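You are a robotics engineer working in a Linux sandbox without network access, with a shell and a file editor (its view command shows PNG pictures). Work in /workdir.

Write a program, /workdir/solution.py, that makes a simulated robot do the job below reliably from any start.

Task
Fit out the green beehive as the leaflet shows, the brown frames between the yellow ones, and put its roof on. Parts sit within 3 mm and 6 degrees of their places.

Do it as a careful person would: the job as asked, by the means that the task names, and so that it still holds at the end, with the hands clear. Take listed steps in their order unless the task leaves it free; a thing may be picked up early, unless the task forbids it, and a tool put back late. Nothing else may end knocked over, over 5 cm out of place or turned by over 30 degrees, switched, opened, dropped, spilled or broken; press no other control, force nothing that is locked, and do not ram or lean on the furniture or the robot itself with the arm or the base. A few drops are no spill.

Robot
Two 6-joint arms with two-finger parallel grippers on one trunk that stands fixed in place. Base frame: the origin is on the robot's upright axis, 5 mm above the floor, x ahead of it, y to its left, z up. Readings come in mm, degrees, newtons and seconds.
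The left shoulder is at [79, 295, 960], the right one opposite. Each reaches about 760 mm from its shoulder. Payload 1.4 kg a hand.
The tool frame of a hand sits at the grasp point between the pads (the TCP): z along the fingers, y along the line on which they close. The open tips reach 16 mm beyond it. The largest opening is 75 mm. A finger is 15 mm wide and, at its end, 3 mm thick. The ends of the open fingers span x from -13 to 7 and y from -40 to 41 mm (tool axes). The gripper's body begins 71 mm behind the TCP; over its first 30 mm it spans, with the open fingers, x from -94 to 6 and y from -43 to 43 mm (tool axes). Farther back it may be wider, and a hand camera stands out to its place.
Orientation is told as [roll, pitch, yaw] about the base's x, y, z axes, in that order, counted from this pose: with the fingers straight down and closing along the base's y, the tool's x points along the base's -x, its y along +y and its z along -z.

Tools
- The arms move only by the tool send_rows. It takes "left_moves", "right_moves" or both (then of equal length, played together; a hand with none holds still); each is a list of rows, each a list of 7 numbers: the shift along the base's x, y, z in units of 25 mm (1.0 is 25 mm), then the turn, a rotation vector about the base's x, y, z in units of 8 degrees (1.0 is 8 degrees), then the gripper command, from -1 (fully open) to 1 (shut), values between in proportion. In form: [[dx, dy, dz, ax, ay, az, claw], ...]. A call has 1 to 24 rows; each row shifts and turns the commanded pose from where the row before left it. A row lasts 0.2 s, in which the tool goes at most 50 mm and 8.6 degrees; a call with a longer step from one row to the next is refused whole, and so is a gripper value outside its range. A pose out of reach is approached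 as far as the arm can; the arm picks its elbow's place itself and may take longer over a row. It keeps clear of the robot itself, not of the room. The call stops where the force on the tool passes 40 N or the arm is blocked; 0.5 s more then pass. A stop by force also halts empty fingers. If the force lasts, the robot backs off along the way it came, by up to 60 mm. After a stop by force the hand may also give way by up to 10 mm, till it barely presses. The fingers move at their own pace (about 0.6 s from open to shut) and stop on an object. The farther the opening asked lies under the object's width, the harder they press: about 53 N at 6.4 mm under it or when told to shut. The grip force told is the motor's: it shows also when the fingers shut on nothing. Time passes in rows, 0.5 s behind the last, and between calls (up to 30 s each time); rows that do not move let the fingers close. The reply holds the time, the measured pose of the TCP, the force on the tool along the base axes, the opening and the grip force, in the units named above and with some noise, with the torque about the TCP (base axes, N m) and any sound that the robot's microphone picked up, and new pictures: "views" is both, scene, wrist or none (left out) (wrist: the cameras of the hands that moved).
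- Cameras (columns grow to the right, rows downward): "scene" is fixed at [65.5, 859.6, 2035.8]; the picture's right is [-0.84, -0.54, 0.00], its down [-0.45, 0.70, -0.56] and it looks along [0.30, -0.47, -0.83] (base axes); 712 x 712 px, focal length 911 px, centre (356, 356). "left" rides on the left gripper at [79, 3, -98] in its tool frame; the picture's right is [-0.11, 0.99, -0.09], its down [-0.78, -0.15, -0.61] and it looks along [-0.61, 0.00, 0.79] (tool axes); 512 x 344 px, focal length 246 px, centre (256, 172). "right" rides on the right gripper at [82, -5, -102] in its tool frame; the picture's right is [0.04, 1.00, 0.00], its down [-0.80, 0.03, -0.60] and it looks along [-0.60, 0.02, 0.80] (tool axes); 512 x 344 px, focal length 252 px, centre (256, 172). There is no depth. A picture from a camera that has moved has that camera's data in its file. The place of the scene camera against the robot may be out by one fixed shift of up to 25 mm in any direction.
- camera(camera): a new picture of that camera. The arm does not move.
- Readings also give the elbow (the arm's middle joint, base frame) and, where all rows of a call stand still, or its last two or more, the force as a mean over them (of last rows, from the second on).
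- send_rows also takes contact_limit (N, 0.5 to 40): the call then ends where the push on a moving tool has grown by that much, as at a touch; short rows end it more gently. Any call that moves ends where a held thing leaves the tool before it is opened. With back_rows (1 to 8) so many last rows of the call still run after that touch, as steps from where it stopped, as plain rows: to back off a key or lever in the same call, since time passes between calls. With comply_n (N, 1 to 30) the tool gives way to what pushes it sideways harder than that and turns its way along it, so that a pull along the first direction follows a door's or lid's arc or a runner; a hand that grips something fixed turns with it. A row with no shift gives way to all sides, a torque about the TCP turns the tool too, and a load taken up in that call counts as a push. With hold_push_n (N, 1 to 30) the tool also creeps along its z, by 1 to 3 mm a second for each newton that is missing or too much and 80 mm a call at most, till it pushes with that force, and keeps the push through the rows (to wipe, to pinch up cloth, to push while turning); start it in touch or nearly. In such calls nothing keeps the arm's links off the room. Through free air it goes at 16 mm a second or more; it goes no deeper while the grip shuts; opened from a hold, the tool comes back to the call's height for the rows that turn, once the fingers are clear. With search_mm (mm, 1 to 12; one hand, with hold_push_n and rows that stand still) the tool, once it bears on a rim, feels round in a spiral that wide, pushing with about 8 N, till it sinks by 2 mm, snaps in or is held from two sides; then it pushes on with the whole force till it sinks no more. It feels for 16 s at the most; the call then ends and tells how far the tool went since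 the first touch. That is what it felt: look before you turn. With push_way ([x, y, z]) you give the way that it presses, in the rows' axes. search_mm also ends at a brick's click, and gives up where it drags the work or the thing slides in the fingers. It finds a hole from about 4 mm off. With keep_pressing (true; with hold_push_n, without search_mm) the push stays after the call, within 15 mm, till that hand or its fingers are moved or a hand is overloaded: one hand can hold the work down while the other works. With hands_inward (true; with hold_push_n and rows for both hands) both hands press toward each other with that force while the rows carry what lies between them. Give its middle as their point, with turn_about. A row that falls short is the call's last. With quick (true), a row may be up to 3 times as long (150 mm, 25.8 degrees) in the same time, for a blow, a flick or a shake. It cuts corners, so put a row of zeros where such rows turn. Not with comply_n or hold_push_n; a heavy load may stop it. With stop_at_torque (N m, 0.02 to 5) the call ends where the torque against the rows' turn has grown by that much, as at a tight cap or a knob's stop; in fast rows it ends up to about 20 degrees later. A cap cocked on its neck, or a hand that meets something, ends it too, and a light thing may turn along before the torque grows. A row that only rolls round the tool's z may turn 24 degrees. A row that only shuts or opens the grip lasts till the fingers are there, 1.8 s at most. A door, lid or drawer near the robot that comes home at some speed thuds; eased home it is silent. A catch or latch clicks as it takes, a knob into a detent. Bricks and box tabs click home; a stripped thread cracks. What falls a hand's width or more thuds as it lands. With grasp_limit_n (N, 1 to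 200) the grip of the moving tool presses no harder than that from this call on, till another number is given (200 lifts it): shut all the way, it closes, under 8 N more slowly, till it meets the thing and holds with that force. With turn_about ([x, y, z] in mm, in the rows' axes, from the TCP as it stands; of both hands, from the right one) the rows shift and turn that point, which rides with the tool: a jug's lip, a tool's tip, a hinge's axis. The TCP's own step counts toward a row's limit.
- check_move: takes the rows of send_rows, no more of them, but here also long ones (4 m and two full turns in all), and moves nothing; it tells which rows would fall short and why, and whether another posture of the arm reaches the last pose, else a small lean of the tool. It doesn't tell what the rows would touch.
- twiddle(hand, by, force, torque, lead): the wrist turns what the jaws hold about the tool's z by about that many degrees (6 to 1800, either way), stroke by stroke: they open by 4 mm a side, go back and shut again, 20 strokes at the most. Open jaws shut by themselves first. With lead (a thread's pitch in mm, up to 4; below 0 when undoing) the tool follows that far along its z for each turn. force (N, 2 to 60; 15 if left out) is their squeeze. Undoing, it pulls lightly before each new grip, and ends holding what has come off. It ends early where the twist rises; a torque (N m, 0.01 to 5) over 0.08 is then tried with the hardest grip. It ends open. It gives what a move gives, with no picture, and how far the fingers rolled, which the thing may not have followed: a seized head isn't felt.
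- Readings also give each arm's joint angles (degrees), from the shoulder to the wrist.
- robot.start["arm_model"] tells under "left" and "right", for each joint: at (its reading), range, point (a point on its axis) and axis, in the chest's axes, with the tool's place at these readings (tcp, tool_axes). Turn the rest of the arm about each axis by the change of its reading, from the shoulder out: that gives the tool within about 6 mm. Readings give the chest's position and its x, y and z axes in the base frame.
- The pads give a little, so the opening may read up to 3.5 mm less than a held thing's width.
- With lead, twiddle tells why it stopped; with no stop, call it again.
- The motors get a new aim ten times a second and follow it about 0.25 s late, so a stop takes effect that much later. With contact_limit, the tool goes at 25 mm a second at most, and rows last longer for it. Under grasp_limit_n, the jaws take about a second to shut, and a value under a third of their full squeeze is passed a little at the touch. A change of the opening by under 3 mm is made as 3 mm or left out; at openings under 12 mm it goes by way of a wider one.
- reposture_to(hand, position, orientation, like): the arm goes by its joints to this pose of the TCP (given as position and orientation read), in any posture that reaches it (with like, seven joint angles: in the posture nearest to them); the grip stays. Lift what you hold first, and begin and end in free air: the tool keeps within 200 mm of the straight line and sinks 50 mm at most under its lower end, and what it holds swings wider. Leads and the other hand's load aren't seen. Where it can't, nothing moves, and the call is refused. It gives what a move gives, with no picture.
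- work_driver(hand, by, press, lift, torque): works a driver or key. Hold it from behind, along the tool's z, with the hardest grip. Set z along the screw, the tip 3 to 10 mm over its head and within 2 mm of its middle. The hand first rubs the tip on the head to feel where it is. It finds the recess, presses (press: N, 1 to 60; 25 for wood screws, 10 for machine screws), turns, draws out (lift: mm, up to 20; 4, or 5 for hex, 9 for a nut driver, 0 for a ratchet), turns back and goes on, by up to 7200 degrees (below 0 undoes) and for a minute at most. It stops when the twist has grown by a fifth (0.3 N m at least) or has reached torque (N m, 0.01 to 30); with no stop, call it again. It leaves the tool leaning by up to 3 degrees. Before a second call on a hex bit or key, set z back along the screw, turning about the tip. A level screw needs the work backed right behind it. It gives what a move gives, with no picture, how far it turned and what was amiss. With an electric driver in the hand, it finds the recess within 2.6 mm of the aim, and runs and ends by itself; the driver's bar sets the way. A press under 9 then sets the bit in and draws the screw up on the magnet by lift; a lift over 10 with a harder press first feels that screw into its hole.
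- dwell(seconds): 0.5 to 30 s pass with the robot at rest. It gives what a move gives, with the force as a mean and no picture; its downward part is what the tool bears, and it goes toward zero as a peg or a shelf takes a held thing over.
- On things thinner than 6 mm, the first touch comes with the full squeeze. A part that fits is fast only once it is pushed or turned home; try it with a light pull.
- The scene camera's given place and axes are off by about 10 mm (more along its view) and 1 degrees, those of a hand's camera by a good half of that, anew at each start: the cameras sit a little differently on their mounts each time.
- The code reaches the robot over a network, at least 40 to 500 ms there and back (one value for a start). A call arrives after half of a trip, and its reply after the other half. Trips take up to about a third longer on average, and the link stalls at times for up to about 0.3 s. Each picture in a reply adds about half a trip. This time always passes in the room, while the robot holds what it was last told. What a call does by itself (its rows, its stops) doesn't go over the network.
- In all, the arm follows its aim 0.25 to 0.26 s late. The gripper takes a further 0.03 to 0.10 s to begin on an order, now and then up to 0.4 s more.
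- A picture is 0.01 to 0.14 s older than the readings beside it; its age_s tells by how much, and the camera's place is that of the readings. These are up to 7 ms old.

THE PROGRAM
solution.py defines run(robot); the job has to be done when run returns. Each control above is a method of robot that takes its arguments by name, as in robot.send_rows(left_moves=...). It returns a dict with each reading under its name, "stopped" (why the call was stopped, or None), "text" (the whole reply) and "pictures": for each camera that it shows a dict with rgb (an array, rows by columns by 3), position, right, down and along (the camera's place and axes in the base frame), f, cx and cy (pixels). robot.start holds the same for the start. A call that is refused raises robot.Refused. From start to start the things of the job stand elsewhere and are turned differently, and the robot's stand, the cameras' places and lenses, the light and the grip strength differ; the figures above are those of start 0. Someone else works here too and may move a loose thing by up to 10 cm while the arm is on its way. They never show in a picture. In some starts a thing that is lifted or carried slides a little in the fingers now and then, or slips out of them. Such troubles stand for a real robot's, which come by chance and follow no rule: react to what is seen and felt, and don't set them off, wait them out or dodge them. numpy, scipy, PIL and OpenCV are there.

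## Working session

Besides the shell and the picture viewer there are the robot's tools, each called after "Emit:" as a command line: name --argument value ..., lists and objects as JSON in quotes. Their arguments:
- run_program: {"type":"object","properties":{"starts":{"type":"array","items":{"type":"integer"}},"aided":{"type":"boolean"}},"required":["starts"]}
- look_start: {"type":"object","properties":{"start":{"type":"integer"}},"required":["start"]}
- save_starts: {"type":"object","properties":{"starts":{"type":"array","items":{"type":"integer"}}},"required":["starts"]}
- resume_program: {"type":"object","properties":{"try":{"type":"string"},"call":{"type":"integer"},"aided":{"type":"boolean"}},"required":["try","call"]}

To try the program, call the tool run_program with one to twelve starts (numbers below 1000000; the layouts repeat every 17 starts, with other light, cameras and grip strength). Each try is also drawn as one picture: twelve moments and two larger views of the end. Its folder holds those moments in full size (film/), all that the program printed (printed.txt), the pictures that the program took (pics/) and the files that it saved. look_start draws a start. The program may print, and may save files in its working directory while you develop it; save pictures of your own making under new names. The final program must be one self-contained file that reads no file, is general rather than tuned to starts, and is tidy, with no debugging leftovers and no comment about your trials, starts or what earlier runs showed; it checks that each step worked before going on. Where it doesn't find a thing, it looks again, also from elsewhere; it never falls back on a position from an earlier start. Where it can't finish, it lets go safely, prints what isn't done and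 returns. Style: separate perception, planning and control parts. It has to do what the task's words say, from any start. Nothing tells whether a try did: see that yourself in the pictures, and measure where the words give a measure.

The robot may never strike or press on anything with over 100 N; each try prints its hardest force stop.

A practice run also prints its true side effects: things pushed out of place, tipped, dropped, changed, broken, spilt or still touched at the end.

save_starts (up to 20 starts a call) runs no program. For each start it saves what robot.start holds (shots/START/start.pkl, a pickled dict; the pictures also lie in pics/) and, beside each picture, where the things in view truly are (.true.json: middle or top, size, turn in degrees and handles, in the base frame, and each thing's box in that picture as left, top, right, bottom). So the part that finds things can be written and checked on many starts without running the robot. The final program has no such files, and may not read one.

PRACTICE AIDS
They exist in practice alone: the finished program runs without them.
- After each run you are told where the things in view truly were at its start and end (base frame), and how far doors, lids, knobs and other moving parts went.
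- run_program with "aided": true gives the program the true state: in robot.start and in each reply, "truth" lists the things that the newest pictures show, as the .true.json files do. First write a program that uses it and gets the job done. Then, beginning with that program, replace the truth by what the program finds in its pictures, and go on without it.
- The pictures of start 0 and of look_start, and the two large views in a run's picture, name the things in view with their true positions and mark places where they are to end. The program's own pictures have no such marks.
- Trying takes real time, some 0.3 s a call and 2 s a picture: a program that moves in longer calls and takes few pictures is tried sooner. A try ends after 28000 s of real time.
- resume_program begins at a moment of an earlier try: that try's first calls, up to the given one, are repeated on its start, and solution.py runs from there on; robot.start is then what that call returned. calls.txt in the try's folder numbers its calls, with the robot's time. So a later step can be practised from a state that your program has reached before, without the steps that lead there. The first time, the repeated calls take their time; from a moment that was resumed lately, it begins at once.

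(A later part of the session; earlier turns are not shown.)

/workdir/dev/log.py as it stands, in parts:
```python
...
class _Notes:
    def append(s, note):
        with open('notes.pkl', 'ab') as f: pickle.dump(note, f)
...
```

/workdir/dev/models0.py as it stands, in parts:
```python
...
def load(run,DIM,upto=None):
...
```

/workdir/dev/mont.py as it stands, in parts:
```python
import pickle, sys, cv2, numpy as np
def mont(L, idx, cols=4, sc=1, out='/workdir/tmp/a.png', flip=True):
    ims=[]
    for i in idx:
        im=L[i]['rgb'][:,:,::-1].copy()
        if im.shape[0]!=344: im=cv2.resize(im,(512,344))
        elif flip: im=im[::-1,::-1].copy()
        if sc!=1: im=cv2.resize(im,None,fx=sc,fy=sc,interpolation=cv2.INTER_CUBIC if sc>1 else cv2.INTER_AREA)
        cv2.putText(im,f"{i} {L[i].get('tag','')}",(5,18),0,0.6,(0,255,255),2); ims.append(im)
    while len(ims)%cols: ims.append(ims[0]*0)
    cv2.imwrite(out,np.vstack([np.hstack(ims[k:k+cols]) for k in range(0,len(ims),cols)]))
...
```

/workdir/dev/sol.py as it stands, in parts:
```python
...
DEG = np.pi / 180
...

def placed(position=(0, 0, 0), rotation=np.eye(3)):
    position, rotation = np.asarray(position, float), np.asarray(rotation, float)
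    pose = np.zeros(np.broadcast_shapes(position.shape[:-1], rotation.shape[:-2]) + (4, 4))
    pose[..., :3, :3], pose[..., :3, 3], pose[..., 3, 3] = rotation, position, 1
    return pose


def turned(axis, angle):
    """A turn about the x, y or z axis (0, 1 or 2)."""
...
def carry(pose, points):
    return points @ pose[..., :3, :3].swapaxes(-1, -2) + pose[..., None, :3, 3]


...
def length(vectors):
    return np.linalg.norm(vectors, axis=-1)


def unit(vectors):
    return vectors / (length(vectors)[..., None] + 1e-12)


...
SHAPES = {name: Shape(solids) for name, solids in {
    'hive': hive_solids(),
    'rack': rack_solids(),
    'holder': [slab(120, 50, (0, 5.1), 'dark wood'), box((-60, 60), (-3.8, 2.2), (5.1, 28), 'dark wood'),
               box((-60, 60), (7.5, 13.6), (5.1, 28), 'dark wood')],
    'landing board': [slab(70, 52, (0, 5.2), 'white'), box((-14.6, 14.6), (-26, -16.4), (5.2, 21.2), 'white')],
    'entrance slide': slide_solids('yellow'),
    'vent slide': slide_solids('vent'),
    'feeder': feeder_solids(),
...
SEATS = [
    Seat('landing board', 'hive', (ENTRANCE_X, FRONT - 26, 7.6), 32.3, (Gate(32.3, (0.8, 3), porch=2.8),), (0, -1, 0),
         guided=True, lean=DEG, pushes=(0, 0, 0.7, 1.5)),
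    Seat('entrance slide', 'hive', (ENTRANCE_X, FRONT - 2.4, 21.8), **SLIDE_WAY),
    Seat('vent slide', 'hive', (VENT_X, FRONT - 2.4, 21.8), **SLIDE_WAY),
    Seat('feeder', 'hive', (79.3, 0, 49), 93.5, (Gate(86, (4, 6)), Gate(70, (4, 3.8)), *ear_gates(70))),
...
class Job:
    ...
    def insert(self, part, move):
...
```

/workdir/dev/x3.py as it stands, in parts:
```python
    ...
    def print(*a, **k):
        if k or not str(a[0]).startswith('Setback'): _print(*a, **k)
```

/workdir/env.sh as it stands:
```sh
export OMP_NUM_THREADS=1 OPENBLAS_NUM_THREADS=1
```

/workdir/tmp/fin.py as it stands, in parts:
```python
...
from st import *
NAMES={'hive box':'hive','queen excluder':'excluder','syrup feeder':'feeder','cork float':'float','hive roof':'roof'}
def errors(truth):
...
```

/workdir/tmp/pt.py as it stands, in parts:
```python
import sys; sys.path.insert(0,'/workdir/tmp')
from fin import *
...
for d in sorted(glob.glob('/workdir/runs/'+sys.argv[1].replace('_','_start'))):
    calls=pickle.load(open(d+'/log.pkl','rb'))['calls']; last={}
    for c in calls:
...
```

```bash
cd /workdir; . ./env.sh; cat > tmp/v30.py <<'E'
import sys,json; sys.path.insert(0,'/workdir/tmp')
from fin import *
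# hive, roof, entrance, vent, landing (x y z yaw)
D={174:[(548,-76,807,-69),(564,-70,899,-69),(466,-52,787,-69),None,(454,-57,754,-69)],
175:[(564,-67,805,-86),(581,-66,895,-86),(494,-23,785,-86),(502,-127,785,-86),(482,-23,753,-86)],
176:[(570,142,800,-59),(584,152,888,-59),(489,150,781,-59),(542,62,781,-59),(478,144,749,-59)],
177:[(540,-38,819,-97),(556,-40,914,-97),(477,23,798,-97),(463,-87,798,-97),(463,24,763,-97)],
178:[(554,-61,822,-106),(570,-66,919,-107),(500,11,800,-106),(468,-98,800,-106),(486,16,765,-106)],
179:[(550,-102,824,-98),(567,-105,920,82),(488,-40,804,-98),(472,-150,804,-98),(474,-38,769,-98)],
180:[(526,-89,810,-105),(542,-95,902,75),(474,-22,790,-105),(445,-126,790,-105),(461,-19,756,-105)],
181:[(543,-104,816,-93),(560,-106,912,87),(475,-47,796,-93),(469,-158,796,-93),(462,-46,761,-93)],
182:[(522,79,816,-73),(538,84,910,-74),(440,109,795,-73),(471,4,795,-73),(427,105,761,-74)],
183:[(484,195,805,-69),(498,201,893,-68),(405,216,786,-69),(443,121,786,-69),(393,212,754,-69)],
184:[(540,-72,812,-85),(555,-71,901,-85),(470,-29,793,-85),(479,-132,793,-85),(458,-29,761,-85)],
185:[(522,-52,797,-143),(531,-63,881,-144),(522,26,778,-143),(444,-32,778,-143),(515,36,748,-144)]}
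def size(n):
    d=next(d for d in glob.glob('/workdir/runs/02[689]_start*') if int(d.split('start')[1])%17==n%17)
    return next(t['size'] for t in pickle.load(open(d+'/log.pkl','rb'))['calls'][0][2]['truth'] if t['name']=='hive box')
cells=[]
for n,v in D.items():
    sz=size(n); s=sz[0]/245.8
    e=errors([dict(name=k,centre=p[:3],yaw=p[3],size=sz) for k,p in zip(('hive box','hive roof','entrance slide','vent slide','landing board'),v) if p])
    print(n,{SEATS[k].part[:4]:(round(float(length(x[:3])),1),int(x[3])) for k,x in e.items()})
    H=placed(np.array(v[0][:3],float))@turned(2,v[0][3]*DEG)@placed(-SHAPES['hive'].middle*s)
    C=carry(H,np.array([(-140,90,135),(140,90,135),(140,-90,135),(-140,-90,135)])*s); best={}
    for f in sorted(glob.glob(f'/workdir/runs/030_start{n}/pics/*t.json'),key=lambda f:int(f.split('/')[-1].split('_')[0]))[-190:]:
        j=json.load(open(f)); q=(C-j['position'])@np.array([j['right'],j['down'],j['along']]).T; up=unit(j['position']-C.mean(0))[2]
        if q[:,2].min()<40 or up<.6: continue
        px=q[:,:2]/q[:,2:]*j['f']+(j['cx'],j['cy'])
        M=cv2.getPerspectiveTransform(px.astype('f'),np.float32([(0,0),(310,0),(310,200),(0,200)])); im=cv2.warpPerspective(cv2.imread(f[:-4]+'png'),M,(310,200))
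        h,sa,va=cv2.split(cv2.cvtColor(im,cv2.COLOR_BGR2HSV)); yel=((h>19)&(h<35)&(sa>130)&(va>110))[60:140]; red=(((h<5)|(h>172))&(sa>150)&(va>80))[50:150,200:290]; ora=((h>8)&(h<22)&(sa>165)&(va>130))[50:150,60:140]
        clear=((sa>50)&(va>5))[25:175,20:290].mean(); i=int(f.split('/')[-1].split('_')[0])
        k='open' if yel[:,30:85].mean()>.2 and yel[:,140:200].mean()>.2 and red.mean()<.02 and (((h<13)|(h>172))&(sa>90))[60:140,80:145].mean()>.3 else 'plugs' if .07<red.mean()<.4 and .05<ora.mean()<.3 else None
        if k: best.setdefault(k,[]).append((i,clear+.5*up,im))
    for k in('open','plugs'):
        c=best.get(k,[(0,0,np.zeros((200,310,3),'u1'))]); i,_,im=max([x for x in c if x[0]>c[-1][0]-45],key=lambda x:x[1]); cv2.putText(im,f'{n}:{i}',(3,14),0,.5,(0,0,255),2); cells.append(im)
cv2.imwrite('/workdir/tmp/a.png',np.vstack([np.hstack(cells[i:i+6]) for i in range(0,24,6)]))
E
python tmp/v30.py
```

```text
174 {'land': (0.9, 0), 'entr': (1.4, 0), 'roof': (0.7, 0)}
175 {'land': (0.5, 0), 'entr': (1.8, 0), 'vent': (1.3, 0), 'roof': (1.1, 0)}
176 {'land': (0.7, 0), 'entr': (1.1, 0), 'vent': (1.0, 0), 'roof': (2.0, 0)}
177 {'land': (0.8, 0), 'entr': (1.1, 0), 'vent': (1.5, 0), 'roof': (0.8, 0)}
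178 {'land': (1.6, 0), 'entr': (1.4, 0), 'vent': (1.8, 0), 'roof': (0.9, -1)}
179 {'land': (0.8, 0), 'entr': (0.8, 0), 'vent': (1.3, 0), 'roof': (0.9, 0)}
180 {'land': (0.3, 0), 'entr': (0.8, 0), 'vent': (1.8, 0), 'roof': (1.8, 0)}
181 {'land': (1.2, 0), 'entr': (1.4, 0), 'vent': (1.6, 0), 'roof': (1.1, 0)}
182 {'land': (0.4, -1), 'entr': (1.1, 0), 'vent': (2.2, 0), 'roof': (0.7, -1)}
183 {'land': (1.6, 0), 'entr': (2.3, 0), 'vent': (1.1, 0), 'roof': (0.7, 1)}
184 {'land': (1.3, 0), 'entr': (1.4, 0), 'vent': (1.5, 0), 'roof': (0.8, 0)}
185 {'land': (0.9, -1), 'entr': (1.4, 0), 'vent': (2.2, 0), 'roof': (1.0, -1)}
```

View /workdir/tmp/a.png

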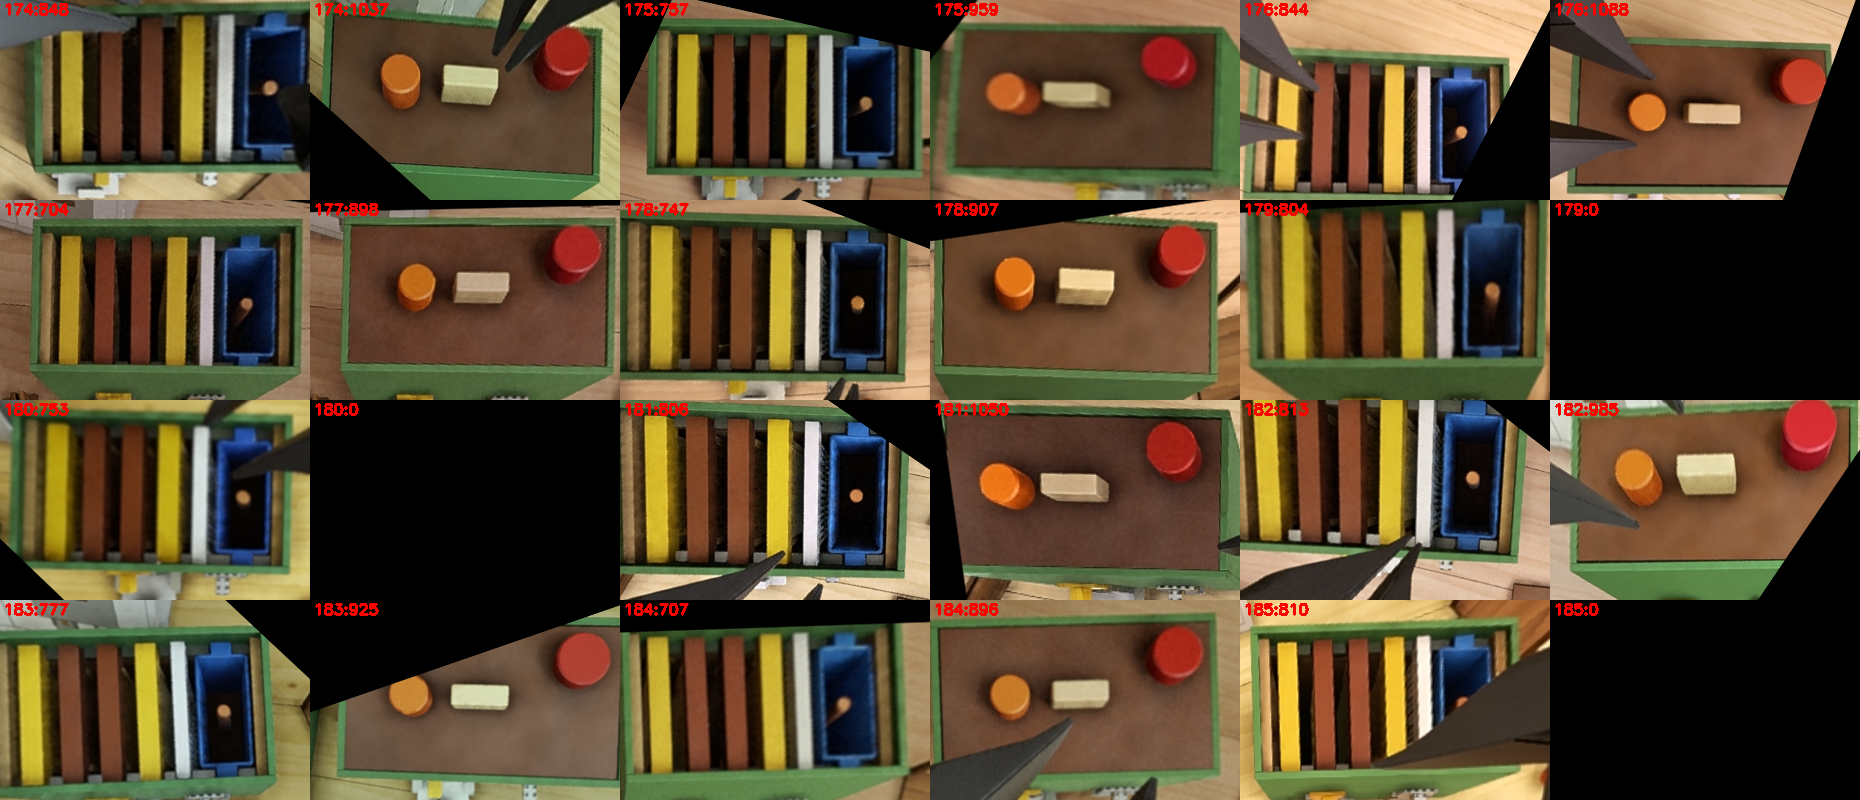

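```bash
cd /workdir && cmp solution.py bak/final_v15.py && echo same && ls runs | grep 030 && cat tmp/v30.py && cat tmp/insp.py && for s in 179 180 185; do echo == $s; ls runs/030_start$s; ls runs/030_start$s/pics | wc -l; cat runs/030_start$s/printed.txt | tail -30; done
```

```text
same
030_start174
030_start175
030_start176
030_start177
030_start178
030_start179
030_start180
030_start181
030_start182
030_start183
030_start184
030_start185
import sys,json; sys.path.insert(0,'/workdir/tmp')
from fin import *
# hive, roof, entrance, vent, landing (x y z yaw)
D={174:[(548,-76,807,-69),(564,-70,899,-69),(466,-52,787,-69),None,(454,-57,754,-69)],
175:[(564,-67,805,-86),(581,-66,895,-86),(494,-23,785,-86),(502,-127,785,-86),(482,-23,753,-86)],
176:[(570,142,800,-59),(584,152,888,-59),(489,150,781,-59),(542,62,781,-59),(478,144,749,-59)],
177:[(540,-38,819,-97),(556,-40,914,-97),(477,23,798,-97),(463,-87,798,-97),(463,24,763,-97)],
178:[(554,-61,822,-106),(570,-66,919,-107),(500,11,800,-106),(468,-98,800,-106),(486,16,765,-106)],
179:[(550,-102,824,-98),(567,-105,920,82),(488,-40,804,-98),(472,-150,804,-98),(474,-38,769,-98)],
180:[(526,-89,810,-105),(542,-95,902,75),(474,-22,790,-105),(445,-126,790,-105),(461,-19,756,-105)],
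181:[(543,-104,816,-93),(560,-106,912,87),(475,-47,796,-93),(469,-158,796,-93),(462,-46,761,-93)],
182:[(522,79,816,-73),(538,84,910,-74),(440,109,795,-73),(471,4,795,-73),(427,105,761,-74)],
183:[(484,195,805,-69),(498,201,893,-68),(405,216,786,-69),(443,121,786,-69),(393,212,754,-69)],
184:[(540,-72,812,-85),(555,-71,901,-85),(470,-29,793,-85),(479,-132,793,-85),(458,-29,761,-85)],
185:[(522,-52,797,-143),(531,-63,881,-144),(522,26,778,-143),(444,-32,778,-143),(515,36,748,-144)]}
def size(n):
    d=next(d for d in glob.glob('/workdir/runs/02[689]_start*') if int(d.split('start')[1])%17==n%17)
    return next(t['size'] for t in pickle.load(open(d+'/log.pkl','rb'))['calls'][0][2]['truth'] if t['name']=='hive box')
cells=[]
for n,v in D.items():
    sz=size(n); s=sz[0]/245.8
    e=errors([dict(name=k,centre=p[:3],yaw=p[3],size=sz) for k,p in zip(('hive box','hive roof','entrance slide','vent slide','landing board'),v) if p])
    print(n,{SEATS[k].part[:4]:(round(float(length(x[:3])),1),int(x[3])) for k,x in e.items()})
    H=placed(np.array(v[0][:3],float))@turned(2,v[0][3]*DEG)@placed(-SHAPES['hive'].middle*s)
    C=carry(H,np.array([(-140,90,135),(140,90,135),(140,-90,135),(-140,-90,135)])*s); best={}
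    for f in sorted(glob.glob(f'/workdir/runs/030_start{n}/pics/*t.json'),key=lambda f:int(f.split('/')[-1].split('_')[0]))[-190:]:
        j=json.load(open(f)); q=(C-j['position'])@np.array([j['right'],j['down'],j['along']]).T; up=unit(j['position']-C.mean(0))[2]
        if q[:,2].min()<40 or up<.6: continue
        px=q[:,:2]/q[:,2:]*j['f']+(j['cx'],j['cy'])
        M=cv2.getPerspectiveTransform(px.astype('f'),np.float32([(0,0),(310,0),(310,200),(0,200)])); im=cv2.warpPerspective(cv2.imread(f[:-4]+'png'),M,(310,200))
        h,sa,va=cv2.split(cv2.cvtColor(im,cv2.COLOR_BGR2HSV)); yel=((h>19)&(h<35)&(sa>130)&(va>110))[60:140]; red=(((h<5)|(h>172))&(sa>150)&(va>80))[50:150,200:290]; ora=((h>8)&(h<22)&(sa>165)&(va>130))[50:150,60:140]
        clear=((sa>50)&(va>5))[25:175,20:290].mean(); i=int(f.split('/')[-1].split('_')[0])
        k='open' if yel[:,30:85].mean()>.2 and yel[:,140:200].mean()>.2 and red.mean()<.02 and (((h<13)|(h>172))&(sa>90))[60:140,80:145].mean()>.3 else 'plugs' if .07<red.mean()<.4 and .05<ora.mean()<.3 else None
        if k: best.setdefault(k,[]).append((i,clear+.5*up,im))
    for k in('open','plugs'):
        c=best.get(k,[(0,0,np.zeros((200,310,3),'u1'))]); i,_,im=max([x for x in c if x[0]>c[-1][0]-45],key=lambda x:x[1]); cv2.putText(im,f'{n}:{i}',(3,14),0,.5,(0,0,255),2); cells.append(im)
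cv2.imwrite('/workdir/tmp/a.png',np.vstack([np.hstack(cells[i:i+6]) for i in range(0,24,6)]))
# log-free montage of the inspection pictures (open hive, plugs in, roof on): pattern [first last]
import sys,glob,json,cv2,numpy as np
def triples(d):
    fs=sorted(glob.glob(d+'/pics/*.png'),key=lambda f:int(f.split('/')[-1].split('_')[0])); P=[]
    for f in fs:
        cam=f.split('_')[-1][:-4]
        if cam=='scene': P.append(None); continue
        j=json.load(open(f[:-3]+'json')); j=j.get('camera',j) if isinstance(j.get('camera'),dict) else j
        g=lambda *ks:np.array(next(j[k] for k in ks if k in j),float)
        a,dn=g('along','looks along','forward'),g('down'); P.append((f,cam,g('position'),a*np.cos(.349)+dn*np.sin(.349)*SGN,g('right'),dn))
    out=[];i=25
    while i<len(P)-2:
        t=P[i:i+3]
        if all(t) and len({p[1] for p in t})==1:
            A=sum(np.eye(3)-np.outer(p[3],p[3]) for p in t); b=sum((np.eye(3)-np.outer(p[3],p[3]))@p[2] for p in t)
            if np.linalg.eigvalsh(A)[0]>.05:
                s=np.linalg.solve(A,b)
                if all(np.linalg.norm(np.cross(s-p[2],p[3]))<35 and p[2][2]>1010 for p in t) and 700<s[2]<950: out.append((i,t,s)); i+=3; continue
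        i+=1
    return out
SGN=-1
def crop(p):
    im=cv2.imread(p[0]); c=(256,172+SGN*88); ang=np.degrees(np.arctan2(p[4][0],-p[5][0]))
    M=cv2.getRotationMatrix2D(c,ang,1.0); M[:,2]+=np.array([150,125])-c
    return cv2.warpAffine(im,M,(300,250))
if __name__=='__main__':
    rows=[]; N=int(sys.argv[4]) if len(sys.argv)>4 else 3
    for d in sorted(glob.glob('/workdir/runs/'+sys.argv[1].replace('_','_start')))[int(sys.argv[2]):int(sys.argv[3])]:
        T=triples(d); G=[]
        for k,t in enumerate(T):
            if k and t[0]-T[k-1][0]<=4: G[-1].append(t)
            else: G.append([t])
        G=[g for g in G if any(np.linalg.norm(t[2]-G[-1][0][2])<45 for t in g)]
        ims=[]
        for g in G[-N:]:
            t=min(g,key=lambda t:np.linalg.norm(t[2]-G[-1][0][2])); last=g is G[-1]
            p=min(t[1],key=lambda p:p[2][0] if last else p[3][2]); im=crop(p)
            cv2.putText(im,d.split('start')[-1]+':'+p[0].split('/')[-1][:-4],(3,14),0,.45,(0,0,255),1); ims.append(im)
        rows.append(np.hstack(ims+[ims[0]*0]*(N-len(ims))))
    if N==3: rows+=[rows[0]*0]*(len(rows)%2); rows=[np.hstack(rows[i:i+2]) for i in range(0,len(rows),2)]
    cv2.imwrite('/workdir/tmp/a.png',np.vstack(rows))
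== 179
calls.txt
film
film.png
pics
printed.txt
solution.py
966
Setback: the hive is not where it was.
Setback: the hive is not where it was.
Setback: the roof is not where it was.
== 180
calls.txt
film
film.png
pics
printed.txt
solution.py
916
== 185
calls.txt
film
film.png
pics
printed.txt
solution.py
996
```

```bash
cd /workdir && cat > tmp/v30b.py <<'E'
import sys,json; sys.path.insert(0,'/workdir/tmp')
from fin import *
src=open('/workdir/tmp/v30.py').read()
exec(src[src.index('D={'):src.index('cells=[]')])
rows=[]
for n in (179,180,185):
    v=D[n]; sz=size(n); s=sz[0]/245.8
    H=placed(np.array(v[0][:3],float))@turned(2,v[0][3]*DEG)@placed(-SHAPES['hive'].middle*s)
    C=carry(H,np.array([(-140,90,135),(140,90,135),(140,-90,135),(-140,-90,135)])*s); got=[]
    for f in sorted(glob.glob(f'/workdir/runs/030_start{n}/pics/*t.json'),key=lambda f:int(f.split('/')[-1].split('_')[0]))[-170:]:
        j=json.load(open(f)); q=(C-j['position'])@np.array([j['right'],j['down'],j['along']]).T; up=unit(j['position']-C.mean(0))[2]
        if q[:,2].min()<40 or up<.55: continue
        px=q[:,:2]/q[:,2:]*j['f']+(j['cx'],j['cy'])
        m=px.mean(0)
        if not(40<m[0]<472 and 30<m[1]<260): continue
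        M=cv2.getPerspectiveTransform(px.astype('f'),np.float32([(20,20),(170,20),(170,115),(20,115)])); im=cv2.warpPerspective(cv2.imread(f[:-4]+'png'),M,(190,135))
        cv2.putText(im,f'{n}:'+f.split('/')[-1][:-5],(3,12),0,.42,(0,0,255),1); got.append(im)
    print(n,len(got))
    idx=np.linspace(max(0,len(got)-70),len(got)-1,24).round().astype(int)
    g=[got[i] for i in idx]
    rows+= [np.hstack(g[i:i+8]) for i in (0,8,16)]
cv2.imwrite('/workdir/tmp/a.png',np.vstack(rows))
E
python tmp/v30b.py
```

```text
179 59
180 27
185 53
```

View /workdir/tmp/a.png

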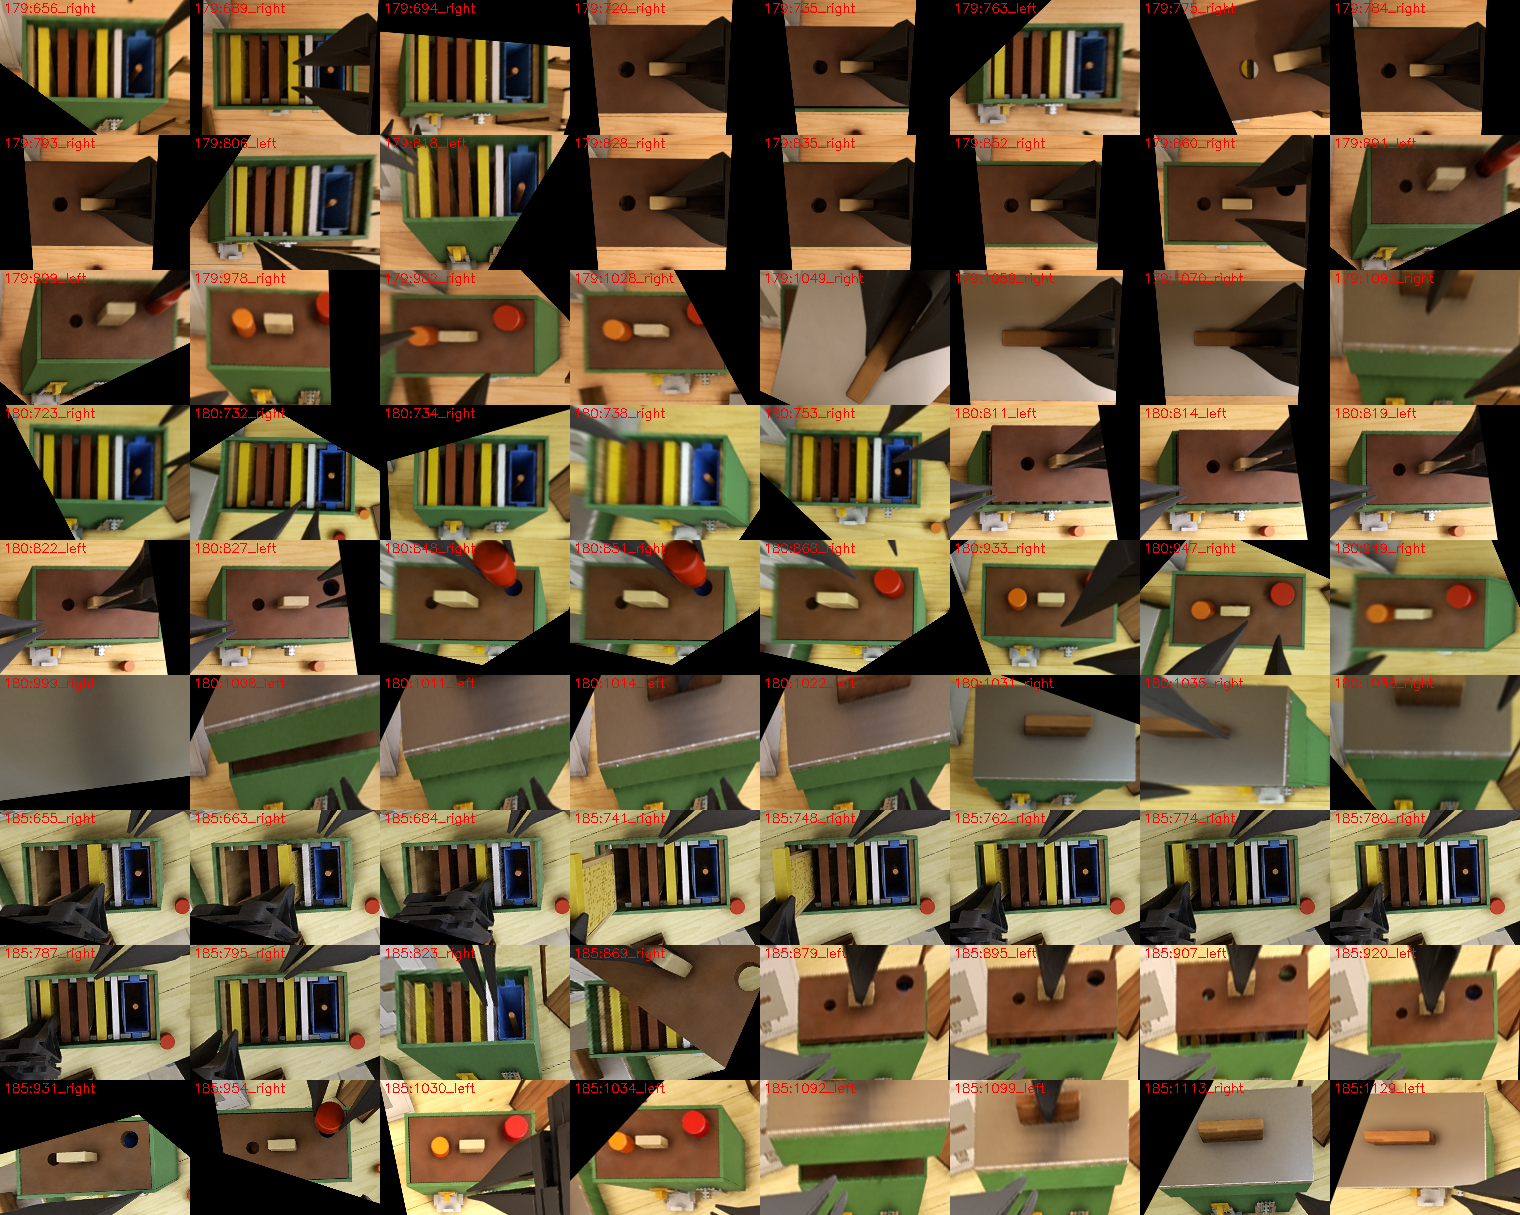

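```bash
cd /workdir && for d in runs/030_start*; do echo "== $d $(cmp -s $d/solution.py solution.py && echo same-file)"; cat $d/printed.txt; done; python -m py_compile solution.py && echo compiles; grep -nE "open\(|pickle|np\.load|imread|imwrite|truth" solution.py | head
```

```text
== runs/030_start174 same-file
Setback: the landing board does not go home.
Setback: the float does not sit right.
== runs/030_start175 same-file
== runs/030_start176 same-file
Setback: the hive has been moved.
Setback: the left arm does not reach.
Setback: the hive is not where it was.
== runs/030_start177 same-file
== runs/030_start178 same-file
== runs/030_start179 same-file
Setback: the hive is not where it was.
Setback: the hive is not where it was.
Setback: the roof is not where it was.
== runs/030_start180 same-file
== runs/030_start181 same-file
Setback: the feeder is not where it was.
Setback: the right arm was stopped: stopped in row 7 (right hand): the held thing left the tool; the commanded pose is now the measured one.
== runs/030_start182 same-file
== runs/030_start183 same-file
Setback: the vent slide hangs askew.
== runs/030_start184 same-file
== runs/030_start185 same-file
compiles
```

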